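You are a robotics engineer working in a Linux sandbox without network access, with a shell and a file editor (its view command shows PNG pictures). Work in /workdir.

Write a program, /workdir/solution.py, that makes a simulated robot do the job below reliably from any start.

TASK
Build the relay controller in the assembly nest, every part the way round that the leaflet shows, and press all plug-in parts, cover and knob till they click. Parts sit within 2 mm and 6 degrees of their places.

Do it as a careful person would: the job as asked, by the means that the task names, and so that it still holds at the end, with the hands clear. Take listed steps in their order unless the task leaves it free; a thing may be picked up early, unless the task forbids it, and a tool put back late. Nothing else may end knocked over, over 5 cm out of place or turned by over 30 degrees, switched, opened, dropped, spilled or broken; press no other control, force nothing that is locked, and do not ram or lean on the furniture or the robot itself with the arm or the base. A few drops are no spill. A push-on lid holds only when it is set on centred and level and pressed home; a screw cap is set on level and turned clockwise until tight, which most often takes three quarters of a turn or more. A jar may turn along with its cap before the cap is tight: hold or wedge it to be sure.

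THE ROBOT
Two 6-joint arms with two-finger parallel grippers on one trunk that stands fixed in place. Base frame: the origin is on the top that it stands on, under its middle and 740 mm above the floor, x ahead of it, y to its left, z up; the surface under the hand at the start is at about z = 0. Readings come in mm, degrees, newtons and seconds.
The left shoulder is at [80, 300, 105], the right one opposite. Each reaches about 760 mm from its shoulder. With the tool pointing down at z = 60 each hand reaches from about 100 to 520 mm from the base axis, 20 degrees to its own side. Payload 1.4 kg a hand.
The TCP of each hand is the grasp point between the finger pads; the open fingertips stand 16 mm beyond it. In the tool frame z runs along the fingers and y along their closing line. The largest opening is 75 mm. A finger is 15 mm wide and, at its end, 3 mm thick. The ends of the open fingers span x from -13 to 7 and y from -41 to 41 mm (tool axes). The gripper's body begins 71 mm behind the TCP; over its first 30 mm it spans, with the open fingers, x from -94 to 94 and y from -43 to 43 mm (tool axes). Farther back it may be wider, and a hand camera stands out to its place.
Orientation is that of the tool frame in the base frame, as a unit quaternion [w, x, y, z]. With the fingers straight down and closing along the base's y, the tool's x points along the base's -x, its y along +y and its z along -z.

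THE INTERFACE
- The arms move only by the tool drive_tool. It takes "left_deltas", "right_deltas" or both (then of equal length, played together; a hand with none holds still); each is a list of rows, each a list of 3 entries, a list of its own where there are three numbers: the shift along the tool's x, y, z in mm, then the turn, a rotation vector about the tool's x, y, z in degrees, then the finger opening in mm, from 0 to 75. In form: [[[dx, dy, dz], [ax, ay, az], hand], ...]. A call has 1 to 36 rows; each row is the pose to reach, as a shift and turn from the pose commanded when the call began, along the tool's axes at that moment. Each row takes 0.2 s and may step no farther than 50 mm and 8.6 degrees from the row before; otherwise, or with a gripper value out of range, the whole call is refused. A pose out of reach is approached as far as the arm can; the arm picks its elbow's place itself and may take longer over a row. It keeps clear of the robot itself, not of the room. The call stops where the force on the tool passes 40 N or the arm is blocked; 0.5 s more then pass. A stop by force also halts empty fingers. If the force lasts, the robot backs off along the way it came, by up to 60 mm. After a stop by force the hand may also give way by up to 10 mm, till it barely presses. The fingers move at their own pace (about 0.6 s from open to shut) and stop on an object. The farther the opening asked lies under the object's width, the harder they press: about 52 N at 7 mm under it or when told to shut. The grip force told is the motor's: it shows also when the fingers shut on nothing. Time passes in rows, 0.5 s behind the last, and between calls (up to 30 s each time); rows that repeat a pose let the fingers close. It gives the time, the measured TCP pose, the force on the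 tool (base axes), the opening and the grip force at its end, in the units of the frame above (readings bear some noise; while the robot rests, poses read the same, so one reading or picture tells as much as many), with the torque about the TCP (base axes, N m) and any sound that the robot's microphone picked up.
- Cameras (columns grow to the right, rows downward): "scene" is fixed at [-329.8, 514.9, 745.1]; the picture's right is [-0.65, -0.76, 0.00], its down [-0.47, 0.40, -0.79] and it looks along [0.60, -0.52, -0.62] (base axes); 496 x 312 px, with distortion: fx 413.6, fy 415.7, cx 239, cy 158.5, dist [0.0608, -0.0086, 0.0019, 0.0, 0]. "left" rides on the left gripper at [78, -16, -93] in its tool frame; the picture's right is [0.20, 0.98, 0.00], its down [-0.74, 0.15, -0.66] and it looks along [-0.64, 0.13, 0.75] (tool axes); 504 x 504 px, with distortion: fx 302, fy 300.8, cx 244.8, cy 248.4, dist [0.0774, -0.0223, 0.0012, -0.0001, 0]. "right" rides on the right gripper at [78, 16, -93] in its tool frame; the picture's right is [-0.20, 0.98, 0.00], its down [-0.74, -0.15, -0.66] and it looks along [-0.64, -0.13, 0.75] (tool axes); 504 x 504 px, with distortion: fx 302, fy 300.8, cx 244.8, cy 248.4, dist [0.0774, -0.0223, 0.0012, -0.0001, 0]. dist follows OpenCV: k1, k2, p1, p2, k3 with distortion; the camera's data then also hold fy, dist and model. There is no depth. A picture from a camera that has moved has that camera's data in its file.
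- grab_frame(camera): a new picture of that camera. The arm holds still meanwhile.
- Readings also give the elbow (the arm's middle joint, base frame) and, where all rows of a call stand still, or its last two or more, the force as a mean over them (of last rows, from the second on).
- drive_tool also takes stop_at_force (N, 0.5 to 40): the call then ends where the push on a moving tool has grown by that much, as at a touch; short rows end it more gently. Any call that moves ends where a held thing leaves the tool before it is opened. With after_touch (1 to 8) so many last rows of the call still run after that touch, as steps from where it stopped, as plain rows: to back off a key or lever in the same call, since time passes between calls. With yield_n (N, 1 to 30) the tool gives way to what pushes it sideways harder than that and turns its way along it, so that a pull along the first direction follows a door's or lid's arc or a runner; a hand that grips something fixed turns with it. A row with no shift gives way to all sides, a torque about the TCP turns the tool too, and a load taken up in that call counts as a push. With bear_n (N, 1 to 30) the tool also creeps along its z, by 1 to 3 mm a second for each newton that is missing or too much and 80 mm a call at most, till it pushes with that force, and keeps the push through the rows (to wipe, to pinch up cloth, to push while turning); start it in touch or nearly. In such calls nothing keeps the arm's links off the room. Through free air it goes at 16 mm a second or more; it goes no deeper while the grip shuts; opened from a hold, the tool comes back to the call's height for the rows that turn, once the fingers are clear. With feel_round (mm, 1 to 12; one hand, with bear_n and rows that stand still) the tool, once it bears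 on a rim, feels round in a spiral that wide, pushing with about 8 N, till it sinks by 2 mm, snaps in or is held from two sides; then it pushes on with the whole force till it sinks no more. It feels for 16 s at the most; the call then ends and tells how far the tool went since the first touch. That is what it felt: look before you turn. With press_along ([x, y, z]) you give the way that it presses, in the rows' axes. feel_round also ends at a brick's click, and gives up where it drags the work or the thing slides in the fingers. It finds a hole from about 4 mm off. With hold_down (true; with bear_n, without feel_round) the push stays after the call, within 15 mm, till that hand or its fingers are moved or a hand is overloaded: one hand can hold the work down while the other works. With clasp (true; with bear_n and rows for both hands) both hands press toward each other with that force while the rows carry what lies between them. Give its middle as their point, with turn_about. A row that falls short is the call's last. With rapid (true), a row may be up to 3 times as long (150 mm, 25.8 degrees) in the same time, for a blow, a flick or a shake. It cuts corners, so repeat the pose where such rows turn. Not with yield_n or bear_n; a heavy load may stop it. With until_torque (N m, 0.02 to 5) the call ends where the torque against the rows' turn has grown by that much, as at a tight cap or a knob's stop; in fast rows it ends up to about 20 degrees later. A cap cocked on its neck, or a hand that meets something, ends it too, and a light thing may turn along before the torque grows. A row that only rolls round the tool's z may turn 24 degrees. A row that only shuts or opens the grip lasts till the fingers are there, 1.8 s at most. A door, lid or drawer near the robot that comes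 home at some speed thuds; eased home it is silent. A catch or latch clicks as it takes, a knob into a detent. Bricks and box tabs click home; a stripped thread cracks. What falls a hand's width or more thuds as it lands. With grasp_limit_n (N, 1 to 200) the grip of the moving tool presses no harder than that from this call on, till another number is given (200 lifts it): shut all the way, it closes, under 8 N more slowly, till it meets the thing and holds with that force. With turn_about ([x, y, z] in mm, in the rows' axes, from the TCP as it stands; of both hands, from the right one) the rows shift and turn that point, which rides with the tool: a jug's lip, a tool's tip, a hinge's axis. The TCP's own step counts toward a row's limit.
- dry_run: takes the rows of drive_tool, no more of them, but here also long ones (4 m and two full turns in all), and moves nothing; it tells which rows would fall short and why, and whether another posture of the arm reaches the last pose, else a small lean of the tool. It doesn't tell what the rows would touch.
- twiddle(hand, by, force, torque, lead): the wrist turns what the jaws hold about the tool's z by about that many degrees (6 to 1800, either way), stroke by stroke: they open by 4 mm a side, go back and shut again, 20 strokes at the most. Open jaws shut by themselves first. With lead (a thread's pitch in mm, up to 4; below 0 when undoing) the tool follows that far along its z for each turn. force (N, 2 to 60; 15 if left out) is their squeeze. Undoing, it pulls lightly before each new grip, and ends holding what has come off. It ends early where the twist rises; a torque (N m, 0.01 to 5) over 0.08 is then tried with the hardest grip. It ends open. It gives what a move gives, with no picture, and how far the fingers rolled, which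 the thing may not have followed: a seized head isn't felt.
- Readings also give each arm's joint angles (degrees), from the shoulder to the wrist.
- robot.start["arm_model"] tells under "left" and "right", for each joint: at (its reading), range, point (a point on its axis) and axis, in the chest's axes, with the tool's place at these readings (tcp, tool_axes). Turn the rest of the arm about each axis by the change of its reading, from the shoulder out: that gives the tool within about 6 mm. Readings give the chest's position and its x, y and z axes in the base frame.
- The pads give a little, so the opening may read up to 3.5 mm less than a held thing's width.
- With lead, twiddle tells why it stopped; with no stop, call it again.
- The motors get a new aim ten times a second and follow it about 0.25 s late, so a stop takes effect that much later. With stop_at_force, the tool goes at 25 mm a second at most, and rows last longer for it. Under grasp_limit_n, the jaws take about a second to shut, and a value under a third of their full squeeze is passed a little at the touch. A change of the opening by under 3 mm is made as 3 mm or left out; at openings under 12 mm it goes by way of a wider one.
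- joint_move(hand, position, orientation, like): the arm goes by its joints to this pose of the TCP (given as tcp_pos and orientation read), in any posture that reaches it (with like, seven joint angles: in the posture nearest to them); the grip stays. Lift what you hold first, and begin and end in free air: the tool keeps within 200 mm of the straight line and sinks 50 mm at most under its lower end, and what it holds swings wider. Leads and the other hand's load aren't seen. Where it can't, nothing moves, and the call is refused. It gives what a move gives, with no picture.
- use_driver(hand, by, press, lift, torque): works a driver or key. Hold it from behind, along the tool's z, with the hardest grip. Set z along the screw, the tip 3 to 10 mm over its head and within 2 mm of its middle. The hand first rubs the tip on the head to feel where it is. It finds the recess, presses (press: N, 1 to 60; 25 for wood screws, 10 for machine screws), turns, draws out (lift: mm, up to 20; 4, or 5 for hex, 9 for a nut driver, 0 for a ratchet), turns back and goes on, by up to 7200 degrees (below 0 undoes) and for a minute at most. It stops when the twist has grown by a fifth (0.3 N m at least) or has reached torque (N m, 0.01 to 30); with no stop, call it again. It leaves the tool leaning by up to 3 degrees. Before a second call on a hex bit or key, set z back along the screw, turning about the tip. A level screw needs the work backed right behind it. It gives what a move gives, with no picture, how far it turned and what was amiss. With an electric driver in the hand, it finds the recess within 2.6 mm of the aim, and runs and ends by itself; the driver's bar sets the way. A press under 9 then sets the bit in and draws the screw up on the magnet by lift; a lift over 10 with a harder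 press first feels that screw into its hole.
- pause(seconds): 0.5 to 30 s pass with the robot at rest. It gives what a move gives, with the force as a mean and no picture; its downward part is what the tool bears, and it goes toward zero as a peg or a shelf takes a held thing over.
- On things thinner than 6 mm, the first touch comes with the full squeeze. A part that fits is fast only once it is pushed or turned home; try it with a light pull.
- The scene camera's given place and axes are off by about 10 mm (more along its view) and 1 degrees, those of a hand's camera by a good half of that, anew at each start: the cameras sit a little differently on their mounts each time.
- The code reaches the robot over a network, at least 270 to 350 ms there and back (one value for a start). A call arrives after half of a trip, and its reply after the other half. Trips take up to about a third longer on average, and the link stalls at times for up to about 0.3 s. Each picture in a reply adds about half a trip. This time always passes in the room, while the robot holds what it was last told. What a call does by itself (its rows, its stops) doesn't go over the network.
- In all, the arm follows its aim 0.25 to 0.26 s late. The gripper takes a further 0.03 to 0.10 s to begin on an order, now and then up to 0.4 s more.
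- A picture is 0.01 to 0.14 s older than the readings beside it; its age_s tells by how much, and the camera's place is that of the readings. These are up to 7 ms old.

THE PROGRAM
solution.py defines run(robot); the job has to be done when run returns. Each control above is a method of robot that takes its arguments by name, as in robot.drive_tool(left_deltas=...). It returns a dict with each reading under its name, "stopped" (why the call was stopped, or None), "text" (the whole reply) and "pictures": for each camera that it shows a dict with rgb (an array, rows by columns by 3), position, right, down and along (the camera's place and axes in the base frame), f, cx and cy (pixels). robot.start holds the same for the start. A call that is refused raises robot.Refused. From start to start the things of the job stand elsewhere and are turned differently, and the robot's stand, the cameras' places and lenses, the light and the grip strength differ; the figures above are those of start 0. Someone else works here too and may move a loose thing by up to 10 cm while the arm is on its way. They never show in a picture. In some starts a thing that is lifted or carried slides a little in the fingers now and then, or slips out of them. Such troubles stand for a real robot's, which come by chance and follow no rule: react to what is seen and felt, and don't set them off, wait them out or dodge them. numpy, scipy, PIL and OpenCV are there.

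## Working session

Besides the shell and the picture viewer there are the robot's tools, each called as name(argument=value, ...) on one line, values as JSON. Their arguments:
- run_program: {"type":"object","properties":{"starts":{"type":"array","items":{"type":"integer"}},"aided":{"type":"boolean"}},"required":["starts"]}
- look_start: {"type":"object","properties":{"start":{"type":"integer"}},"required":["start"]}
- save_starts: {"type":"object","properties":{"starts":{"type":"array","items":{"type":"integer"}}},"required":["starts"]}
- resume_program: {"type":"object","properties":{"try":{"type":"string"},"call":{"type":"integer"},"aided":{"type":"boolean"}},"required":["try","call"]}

Start 0 reads:
t: 0.0
left_tcp_pos: [399.2, 296.2, 116.6]
left_orientation: [-0.007, -0.001, 1.0, -0.004]
left_contact_force: [0.5, 0.0, -0.2]
left_ft_torque: [-0.02, 0.01, -0.01]
left_finger_gap: 75.0
left_grip_force: 0.0
left_joint angles: [0.4, 25.7, 0.0, 75.0, 80.1, 89.6, 0.4]
left_elbow: [195.0, 298.9, 342.8]
right_tcp_pos: [398.9, -296.4, 119.0]
right_orientation: [-0.014, 0.0, 1.0, 0.002]
right_contact_force: [0.9, -0.5, 0.5]
right_ft_torque: [-0.02, 0.0, 0.0]
right_finger_gap: 75.0
right_grip_force: 0.0
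right_joint angles: [0.4, 26.5, 0.0, 73.4, 81.6, 89.7, 0.4]
right_elbow: [198.0, -299.0, 341.1]
chest position: [-0.1, 0.2, 105.0]
chest axes: [[1.0, 0.0, 0.0], [0.0, 1.0, 0.0], [0.0, 0.0, 1.0]]
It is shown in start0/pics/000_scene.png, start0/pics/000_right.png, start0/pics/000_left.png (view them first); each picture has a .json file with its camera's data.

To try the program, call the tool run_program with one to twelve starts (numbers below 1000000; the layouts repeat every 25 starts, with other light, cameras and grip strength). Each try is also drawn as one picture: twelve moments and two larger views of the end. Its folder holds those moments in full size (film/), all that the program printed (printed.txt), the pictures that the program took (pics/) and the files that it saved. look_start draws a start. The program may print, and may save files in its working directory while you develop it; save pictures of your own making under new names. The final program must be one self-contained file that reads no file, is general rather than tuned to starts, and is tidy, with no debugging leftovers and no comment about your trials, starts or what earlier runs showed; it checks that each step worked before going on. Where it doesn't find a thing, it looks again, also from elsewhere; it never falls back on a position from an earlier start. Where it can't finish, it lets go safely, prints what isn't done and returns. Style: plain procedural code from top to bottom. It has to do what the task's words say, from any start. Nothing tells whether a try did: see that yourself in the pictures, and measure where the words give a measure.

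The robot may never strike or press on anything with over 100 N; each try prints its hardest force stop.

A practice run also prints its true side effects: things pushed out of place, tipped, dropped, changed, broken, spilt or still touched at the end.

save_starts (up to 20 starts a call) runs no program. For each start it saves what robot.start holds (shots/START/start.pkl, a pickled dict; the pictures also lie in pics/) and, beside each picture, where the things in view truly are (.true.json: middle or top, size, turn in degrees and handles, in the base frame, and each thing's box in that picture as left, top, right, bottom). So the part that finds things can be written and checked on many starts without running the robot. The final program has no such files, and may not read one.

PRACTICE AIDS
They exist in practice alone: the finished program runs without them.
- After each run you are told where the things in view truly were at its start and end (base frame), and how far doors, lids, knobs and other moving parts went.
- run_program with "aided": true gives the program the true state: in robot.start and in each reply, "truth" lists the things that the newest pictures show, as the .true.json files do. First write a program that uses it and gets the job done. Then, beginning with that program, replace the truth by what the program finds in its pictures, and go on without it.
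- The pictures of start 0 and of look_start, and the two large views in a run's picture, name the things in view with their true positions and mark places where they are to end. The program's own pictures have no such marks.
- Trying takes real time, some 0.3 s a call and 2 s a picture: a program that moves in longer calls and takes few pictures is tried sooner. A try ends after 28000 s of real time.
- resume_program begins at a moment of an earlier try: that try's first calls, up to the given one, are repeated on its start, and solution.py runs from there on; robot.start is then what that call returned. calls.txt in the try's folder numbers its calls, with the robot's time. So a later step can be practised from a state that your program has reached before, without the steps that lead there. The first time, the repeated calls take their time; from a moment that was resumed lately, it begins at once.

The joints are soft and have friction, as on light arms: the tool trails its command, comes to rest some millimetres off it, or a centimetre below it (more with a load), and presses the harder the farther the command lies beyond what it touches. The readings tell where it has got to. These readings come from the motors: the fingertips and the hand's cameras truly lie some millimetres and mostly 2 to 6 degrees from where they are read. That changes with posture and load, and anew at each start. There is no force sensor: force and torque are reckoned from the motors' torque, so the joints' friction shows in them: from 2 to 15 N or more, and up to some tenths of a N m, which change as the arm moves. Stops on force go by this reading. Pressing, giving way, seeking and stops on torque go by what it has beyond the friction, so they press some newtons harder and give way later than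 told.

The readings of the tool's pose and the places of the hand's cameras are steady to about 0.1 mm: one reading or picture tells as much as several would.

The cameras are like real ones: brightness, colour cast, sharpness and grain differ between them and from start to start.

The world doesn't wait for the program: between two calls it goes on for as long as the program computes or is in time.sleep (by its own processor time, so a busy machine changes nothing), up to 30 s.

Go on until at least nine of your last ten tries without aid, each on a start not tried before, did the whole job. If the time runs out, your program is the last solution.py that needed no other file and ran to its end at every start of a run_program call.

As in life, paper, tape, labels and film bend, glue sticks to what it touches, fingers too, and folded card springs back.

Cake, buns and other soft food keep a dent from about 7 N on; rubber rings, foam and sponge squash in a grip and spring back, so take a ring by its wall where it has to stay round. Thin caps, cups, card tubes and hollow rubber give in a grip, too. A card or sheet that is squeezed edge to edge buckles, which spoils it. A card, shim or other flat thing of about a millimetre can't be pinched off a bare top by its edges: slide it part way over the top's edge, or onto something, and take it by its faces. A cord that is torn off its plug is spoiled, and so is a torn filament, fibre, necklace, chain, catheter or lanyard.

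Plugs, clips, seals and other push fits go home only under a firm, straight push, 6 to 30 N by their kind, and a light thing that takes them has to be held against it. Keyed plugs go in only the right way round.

```bash
cd /workdir; ls -laR . | head -50; cat start0/pics/*.json; nproc; free -g; python3 -c "import numpy, scipy, cv2, PIL; print(numpy.__version__, scipy.__version__, cv2.__version__, PIL.__version__)"; python3 --version; pip list 2>/dev/null
```

```text
.:
total 16
drwxr-xr-x  4 agent agent 4096 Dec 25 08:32 .
drwxr-xr-x 22 root  root  4096 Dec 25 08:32 ..
drwxr-xr-x  2 agent agent 4096 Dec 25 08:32 pics
drwxr-xr-x  3 agent agent 4096 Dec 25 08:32 start0

./pics:
total 8
drwxr-xr-x 2 agent agent 4096 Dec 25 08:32 .
drwxr-xr-x 4 agent agent 4096 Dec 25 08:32 ..

./start0:
total 12
drwxr-xr-x 3 agent agent 4096 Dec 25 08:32 .
drwxr-xr-x 4 agent agent 4096 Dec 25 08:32 ..
drwxr-xr-x 2 agent agent 4096 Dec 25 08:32 pics

./start0/pics:
total 912
drwxr-xr-x 2 agent agent   4096 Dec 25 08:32 .
drwxr-xr-x 3 agent agent   4096 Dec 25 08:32 ..
-rw-r--r-- 1 agent agent    274 Jan  1  1970 000_left.json
-rw-r--r-- 1 agent agent 349712 Jan  1  1970 000_left.png
-rw-r--r-- 1 agent agent    276 Jan  1  1970 000_right.json
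-rw-r--r-- 1 agent agent 324828 Jan  1  1970 000_right.png
-rw-r--r-- 1 agent agent    270 Jan  1  1970 000_scene.json
-rw-r--r-- 1 agent agent 231805 Jan  1  1970 000_scene.png
{"position": [322.6, 280.6, 210.5], "right": [-0.2044, 0.9788, -0.0047], "down": [0.7469, 0.159, 0.6457], "along": [0.6328, 0.1285, -0.7636], "f": 302.0, "cx": 244.8, "cy": 248.4, "fy": 300.8, "dist": [0.0774, -0.0223, 0.0012, -0.0001, 0], "model": "radial", "age_s": 0.022}{"position": [325.0, -280.8, 213.8], "right": [0.2023, 0.9793, -0.0006], "down": [0.7561, -0.1558, 0.6358], "along": [0.6225, -0.129, -0.7719], "f": 302.0, "cx": 244.8, "cy": 248.4, "fy": 300.8, "dist": [0.0774, -0.0223, 0.0012, -0.0001, 0], "model": "radial", "age_s": 0.032}{"position": [-329.8, 514.9, 745.1], "right": [-0.6545, -0.756, 0.0], "down": [-0.4654, 0.4029, -0.7881], "along": [0.5958, -0.5158, -0.6156], "f": 413.6, "cx": 239.0, "cy": 158.5, "fy": 415.7, "dist": [0.0608, -0.0086, 0.0019, 0.0, 0], "model": "radial", "age_s": 0.02}2
               total        used        free      shared  buff/cache   available
Mem:               3           0           3           0           0           3
Swap:              0           0           0
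2.3.5 1.16.1 4.12.0 12.3.0
Python 3.13.15
```

View /workdir/start0/pics/000_scene.png

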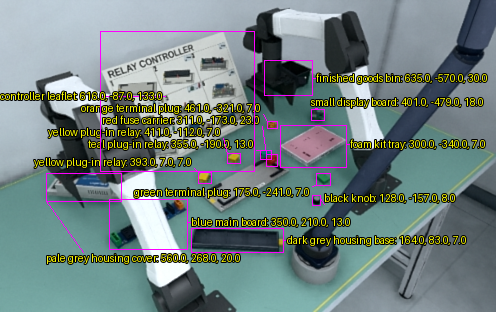

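View /workdir/start0/pics/000_right.png

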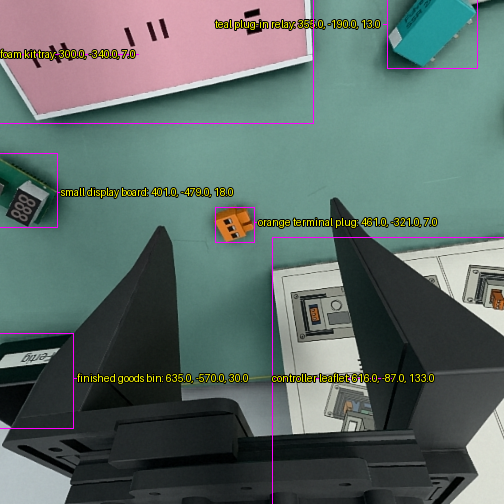

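View /workdir/start0/pics/000_left.png

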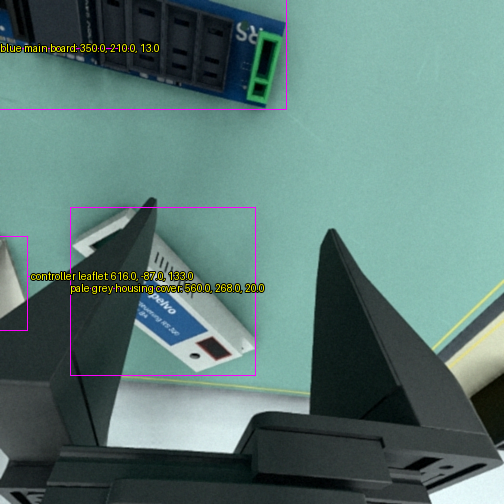

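save_starts(starts=[0,1,2,3,4,5,6,7,8,9,10,11,12,13,14,15,16,17,18,19])

```text
shots/0: start.pkl, pics/000_scene.true.json, pics/000_right.true.json, pics/000_left.true.json
shots/1: start.pkl, pics/000_scene.true.json, pics/000_right.true.json, pics/000_left.true.json
shots/2: start.pkl, pics/000_scene.true.json, pics/000_right.true.json, pics/000_left.true.json
shots/3: start.pkl, pics/000_scene.true.json, pics/000_right.true.json, pics/000_left.true.json
shots/4: start.pkl, pics/000_scene.true.json, pics/000_right.true.json, pics/000_left.true.json
shots/5: start.pkl, pics/000_scene.true.json, pics/000_right.true.json, pics/000_left.true.json
shots/6: start.pkl, pics/000_scene.true.json, pics/000_right.true.json, pics/000_left.true.json
shots/7: start.pkl, pics/000_scene.true.json, pics/000_right.true.json, pics/000_left.true.json
shots/8: start.pkl, pics/000_scene.true.json, pics/000_right.true.json, pics/000_left.true.json
shots/9: start.pkl, pics/000_scene.true.json, pics/000_right.true.json, pics/000_left.true.json
shots/10: start.pkl, pics/000_scene.true.json, pics/000_right.true.json, pics/000_left.true.json
shots/11: start.pkl, pics/000_scene.true.json, pics/000_right.true.json, pics/000_left.true.json
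shots/12: start.pkl, pics/000_scene.true.json, pics/000_right.true.json, pics/000_left.true.json
shots/13: start.pkl, pics/000_scene.true.json, pics/000_right.true.json, pics/000_left.true.json
shots/14: start.pkl, pics/000_scene.true.json, pics/000_right.true.json, pics/000_left.true.json
shots/15: start.pkl, pics/000_scene.true.json, pics/000_right.true.json, pics/000_left.true.json
shots/16: start.pkl, pics/000_scene.true.json, pics/000_right.true.json, pics/000_left.true.json
shots/17: start.pkl, pics/000_scene.true.json, pics/000_right.true.json, pics/000_left.true.json
shots/18: start.pkl, pics/000_scene.true.json, pics/000_right.true.json, pics/000_left.true.json
shots/19: start.pkl, pics/000_scene.true.json, pics/000_right.true.json, pics/000_left.true.json
```

look_start(start=1)

```text
t: 0.0
left_tcp_pos: [398.9, 296.3, 113.7]
left_orientation: [-0.006, 0.0, 1.0, -0.004]
left_contact_force: [-0.1, 0.0, -0.1]
left_ft_torque: [0.02, 0.0, -0.01]
left_finger_gap: 75.1
left_grip_force: 0.0
left_joint angles: [0.4, 25.5, 0.0, 75.9, 79.3, 89.6, 0.4]
left_elbow: [193.9, 299.2, 343.1]
right_tcp_pos: [396.2, -296.2, 120.9]
right_orientation: [-0.019, -0.001, 1.0, 0.003]
right_contact_force: [0.9, -0.3, 0.4]
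right_ft_torque: [0.0, 0.05, -0.01]
right_finger_gap: 75.1
right_grip_force: 0.1
right_joint angles: [0.4, 26.5, 0.0, 73.1, 82.6, 89.6, 0.4]
right_elbow: [198.0, -298.9, 341.1]
chest position: [0.0, -0.1, 105.0]
chest axes: [[1.0, 0.0, 0.0], [0.0, 1.0, 0.0], [0.0, 0.0, 1.0]]
pictures: runs/002_start1/pics/000_scene.png, runs/002_start1/pics/000_right.png, runs/002_start1/pics/000_left.png
```

```bash
cd /workdir; ls -R shots/0 runs; cat shots/0/pics/000_scene.true.json; echo; python3 -c "
import pickle
d=pickle.load(open('shots/0/start.pkl','rb'))
for k,v in d.items():
    if k=='pictures':
        for c,p in v.items():
            print(c,{kk:(vv.shape if hasattr(vv,'shape') else vv) for kk,vv in p.items()})
    else: print(k,repr(v))
"
```

```text
runs:
002_start1

runs/002_start1:
pics

runs/002_start1/pics:
000_left.json
000_left.png
000_right.json
000_right.png
000_scene.json
000_scene.png

shots/0:
pics
start.pkl

shots/0/pics:
000_left.json
000_left.png
000_left.true.json
000_right.json
000_right.png
000_right.true.json
000_scene.json
000_scene.png
000_scene.true.json
{"time_s": 0.0, "things": [{"name": "dark grey housing base", "centre": [164.0, 83.0, 7.0], "size": [213.0, 56.0, 14.0], "yaw": 46.0, "tilt": 0, "foot_top_z": [0.0, 14.0], "box": [191, 228, 283, 252]}, {"name": "blue main board", "centre": [350.0, 210.0, 13.0], "size": [192.0, 44.0, 27.0], "yaw": -90.0, "tilt": 0, "foot_top_z": [0.0, 27.0], "box": [109, 199, 187, 249]}, {"name": "yellow plug-in relay", "centre": [393.0, 7.0, 7.0], "size": [13.0, 29.0, 30.0], "yaw": -144.0, "tilt": 90, "foot_top_z": [0.0, 13.0], "box": [198, 172, 211, 183]}, {"name": "teal plug-in relay", "centre": [355.0, -190.0, 13.0], "size": [13.0, 29.0, 30.0], "yaw": 0.0, "tilt": 76, "foot_top_z": [-1.0, 27.0], "box": [260, 150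, 271, 159]}, {"name": "yellow plug-in relay", "centre": [411.0, -112.0, 7.0], "size": [13.0, 29.0, 30.0], "yaw": 19.0, "tilt": 90, "foot_top_z": [0.0, 13.0], "box": [227, 153, 240, 163]}, {"name": "red fuse carrier", "centre": [311.0, -173.0, 23.0], "size": [10.0, 32.0, 27.0], "yaw": 170.0, "tilt": 8, "foot_top_z": [7.0, 39.0], "box": [266, 154, 277, 166]}, {"name": "green terminal plug", "centre": [175.0, -241.0, 7.0], "size": [13.0, 31.0, 27.0], "yaw": -100.0, "tilt": 90, "foot_top_z": [0.0, 13.0], "box": [316, 173, 330, 185]}, {"name": "orange terminal plug", "centre": [461.0, -321.0, 7.0], "size": [13.0, 24.0, 27.0], "yaw": 106.0, "tilt": 90, "foot_top_z": [0.0, 13.0], "box": [267, 121, 277, 128]}, {"name": "small display board", "centre": [401.0, -479.0, 18.0], "size": [40.0, 44.0, 35.0], "yaw": -52.0, "tilt": 0, "foot_top_z": [0.0, 35.0], "box": [311, 109, 324, 120]}, {"name": "pale grey housing cover", "centre": [560.0, 268.0, 20.0], "size": [204.0, 56.0, 39.0], "yaw": 42.0, "tilt": 0, "foot_top_z": [0.0, 39.0], "box": [46, 173, 121, 201]}, {"name": "black knob", "centre": [128.0, -157.0, 8.0], "size": [20.0, 20.0, 16.0], "yaw": 67.0, "tilt": 0, "foot_top_z": [0.0, 16.0], "box": [312, 195, 320, 205]}, {"name": "foam kit tray", "centre": [300.0, -340.0, 7.0], "size": [176.0, 112.0, 14.0], "yaw": -90.0, "tilt": 0, "foot_top_z": [0.0, 14.0], "box": [280, 125, 346, 167]}, {"name": "controller leaflet", "centre": [616.0, -87.0, 133.0], "size": [420.0, 193.0, 265.0], "yaw": -89.0, "tilt": 0, "foot_top_z": [0.0, 265.0], "box": [100, 31, 254, 171]}, {"name": "finished goods bin", "centre": [635.0, -570.0, 30.0], "size": [150.0, 110.0, 60.0], "yaw": -90.0, "tilt": 0, "foot_top_z": [0.0, 60.0], "box": [264, 60, 312, 95]}]}
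stopped None
text 't: 0.0\nleft_tcp_pos: [399.2, 296.2, 116.6]\nleft_orientation: [-0.007, -0.001, 1.0, -0.004]\nleft_contact_force: [0.5, 0.0, -0.2]\nleft_ft_torque: [-0.02, 0.01, -0.01]\nleft_finger_gap: 75.0\nleft_grip_force: 0.0\nleft_joint angles: [0.4, 25.7, 0.0, 75.0, 80.1, 89.6, 0.4]\nleft_elbow: [195.0, 298.9, 342.8]\nright_tcp_pos: [398.9, -296.4, 119.0]\nright_orientation: [-0.014, 0.0, 1.0, 0.002]\nright_contact_force: [0.9, -0.5, 0.5]\nright_ft_torque: [-0.02, 0.0, 0.0]\nright_finger_gap: 75.0\nright_grip_force: 0.0\nright_joint angles: [0.4, 26.5, 0.0, 73.4, 81.6, 89.7, 0.4]\nright_elbow: [198.0, -299.0, 341.1]\nchest position: [-0.1, 0.2, 105.0]\nchest axes: [[1.0, 0.0, 0.0], [0.0, 1.0, 0.0], [0.0, 0.0, 1.0]]'
t 0.0
left_tcp_pos [399.2, 296.2, 116.6]
left_orientation [-0.007, -0.001, 1.0, -0.004]
left_contact_force [0.5, 0.0, -0.2]
left_ft_torque [-0.02, 0.01, -0.01]
left_finger_gap 75.0
left_grip_force 0.0
left_joint angles [0.4, 25.7, 0.0, 75.0, 80.1, 89.6, 0.4]
left_elbow [195.0, 298.9, 342.8]
right_tcp_pos [398.9, -296.4, 119.0]
right_orientation [-0.014, 0.0, 1.0, 0.002]
right_contact_force [0.9, -0.5, 0.5]
right_ft_torque [-0.02, 0.0, 0.0]
right_finger_gap 75.0
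right_grip_force 0.0
right_joint angles [0.4, 26.5, 0.0, 73.4, 81.6, 89.7, 0.4]
right_elbow [198.0, -299.0, 341.1]
chest position [-0.1, 0.2, 105.0]
chest axes [[1.0, 0.0, 0.0], [0.0, 1.0, 0.0], [0.0, 0.0, 1.0]]
scene {'position': (3,), 'right': (3,), 'down': (3,), 'along': (3,), 'f': 413.6, 'cx': 239.0, 'cy': 158.5, 'fy': 415.7, 'dist': (5,), 'model': 'radial', 'age_s': 0.02, 'rgb': (312, 496, 3)}
right {'position': (3,), 'right': (3,), 'down': (3,), 'along': (3,), 'f': 302.0, 'cx': 244.8, 'cy': 248.4, 'fy': 300.8, 'dist': (5,), 'model': 'radial', 'age_s': 0.032, 'rgb': (504, 504, 3)}
left {'position': (3,), 'right': (3,), 'down': (3,), 'along': (3,), 'f': 302.0, 'cx': 244.8, 'cy': 248.4, 'fy': 300.8, 'dist': (5,), 'model': 'radial', 'age_s': 0.022, 'rgb': (504, 504, 3)}
arm_model {'left': {'at': [0.38, 25.72, 0.0, 75.0, 80.05, 89.59, 0.45], 'range': [[-148.0, 173.0], [-88.0, 118.0], [0.0, 0.0], [2.0, 175.0], [-88.0, 88.0], [2.0, 178.0], [-118.0, 118.0]], 'point': [[60.0, 300.0, -40.9], [80.0, 299.8, 0.0], [80.0, 299.8, 0.0], [194.6, 299.1, 237.9], [446.5, 297.4, 251.2], [484.9, 297.2, 176.7], [445.0, 297.2, 142.0]], 'axis': [[0.0, 0.0, -1.0], [0.0067, 1.0, 0.0], [0.0, 0.0, 0.0], [0.0067, 1.0, 0.0], [0.0067, 1.0, 0.0], [0.9999, -0.0067, -0.0136], [0.0136, 0.0071, 0.9999]], 'slides': [False, False, False, False, False, False, False], 'tcp': [399.2, 296.2, 11.6], 'tool_axes': [[-0.9999, -0.0012, 0.0136], [-0.0013, 1.0, -0.0071], [-0.0136, -0.0071, -0.9999]]}, 'right': {'at': [0.39, 26.52, 0.0, 73.44, 81.62, 89.69, 0.36], 'range': [[-148.0, 173.0], [-88.0, 118.0], [0.0, 0.0], [2.0, 175.0], [-88.0, 88.0], [2.0, 178.0], [-118.0, 118.0]], 'point': [[60.0, -300.0, -40.9], [80.0, -299.8, 0.0], [80.0, -299.8, 0.0], [197.9, -299.0, 236.2], [449.6, -297.3, 253.0], [487.0, -297.1,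 177.9], [446.6, -297.2, 143.7]], 'axis': [[0.0, 0.0, 1.0], [-0.0068, 1.0, 0.0], [0.0, 0.0, 0.0], [-0.0068, 1.0, 0.0], [-0.0068, 1.0, 0.0], [-0.9996, -0.0068, 0.0275], [-0.0275, 0.0052, -0.9996]], 'slides': [False, False, False, False, False, False, False], 'tcp': [399.0, -296.5, 14.0], 'tool_axes': [[-0.9996, -0.0005, 0.0275], [-0.0003, 1.0, 0.0052], [-0.0275, 0.0052, -0.9996]]}}
```

```bash
cd /workdir; mkdir -p v; python3 -c "
from PIL import Image
im=Image.open('shots/0/pics/000_scene.png'); print(im.size)
im.resize((496*3,312*3),Image.LANCZOS).save('v/s0.png')
"
```

```text
(496, 312)
```

View /workdir/v/s0.png

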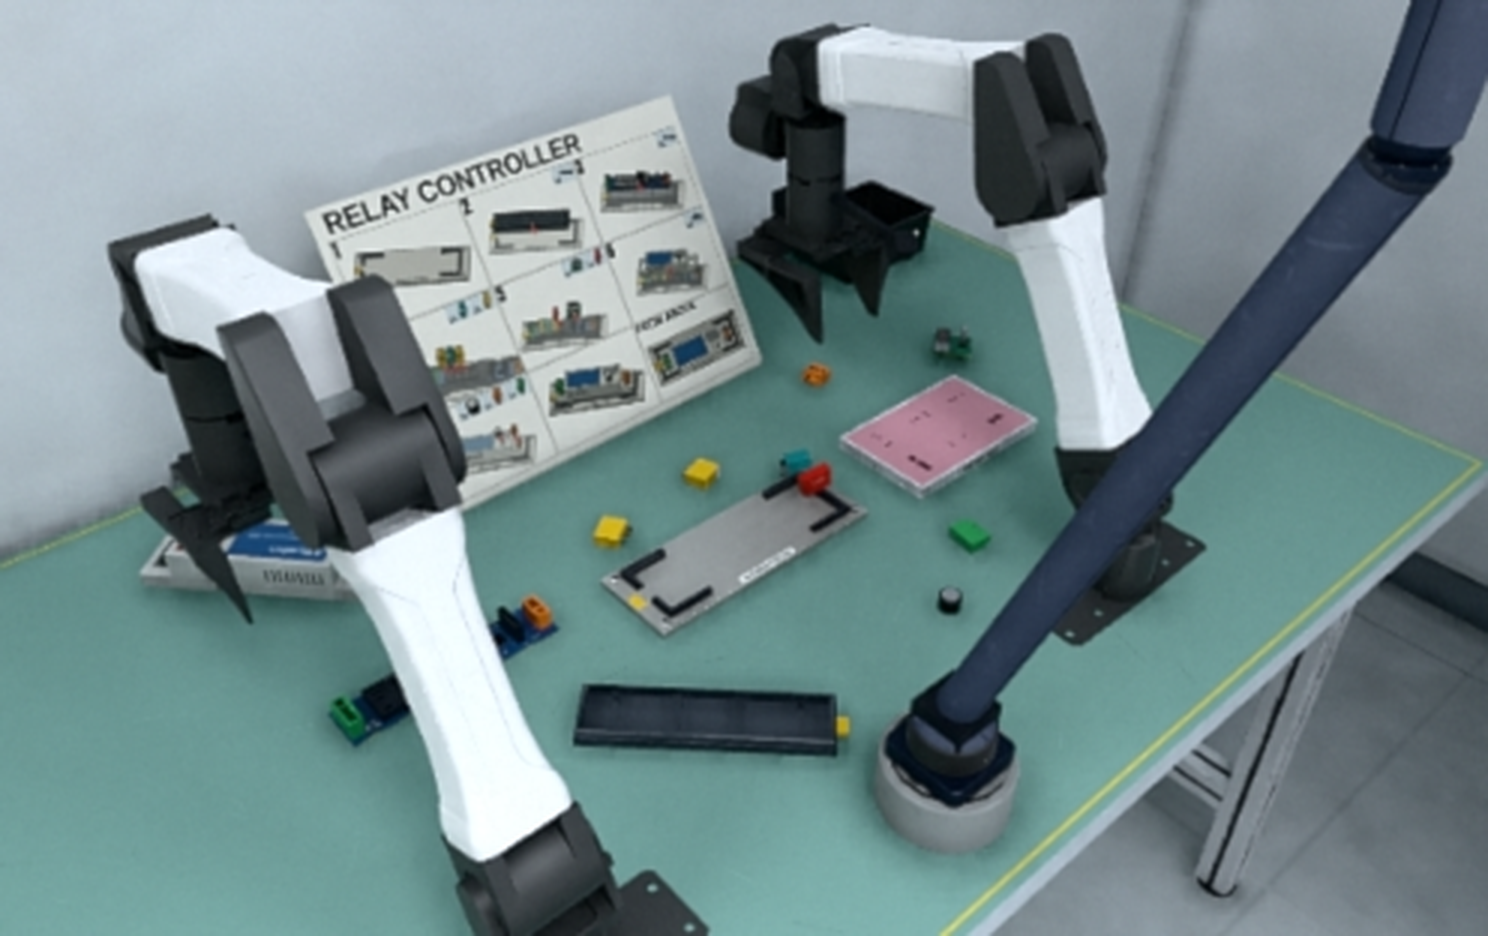

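save_starts(starts=[20,21,22,23,24,25,26,50])

```text
shots/20: start.pkl, pics/000_scene.true.json, pics/000_right.true.json, pics/000_left.true.json
shots/21: start.pkl, pics/000_scene.true.json, pics/000_right.true.json, pics/000_left.true.json
shots/22: start.pkl, pics/000_scene.true.json, pics/000_right.true.json, pics/000_left.true.json
shots/23: start.pkl, pics/000_scene.true.json, pics/000_right.true.json, pics/000_left.true.json
shots/24: start.pkl, pics/000_scene.true.json, pics/000_right.true.json, pics/000_left.true.json
shots/25: start.pkl, pics/000_scene.true.json, pics/000_right.true.json, pics/000_left.true.json
shots/26: start.pkl, pics/000_scene.true.json, pics/000_right.true.json, pics/000_left.true.json
shots/50: start.pkl, pics/000_scene.true.json, pics/000_right.true.json, pics/000_left.true.json
```

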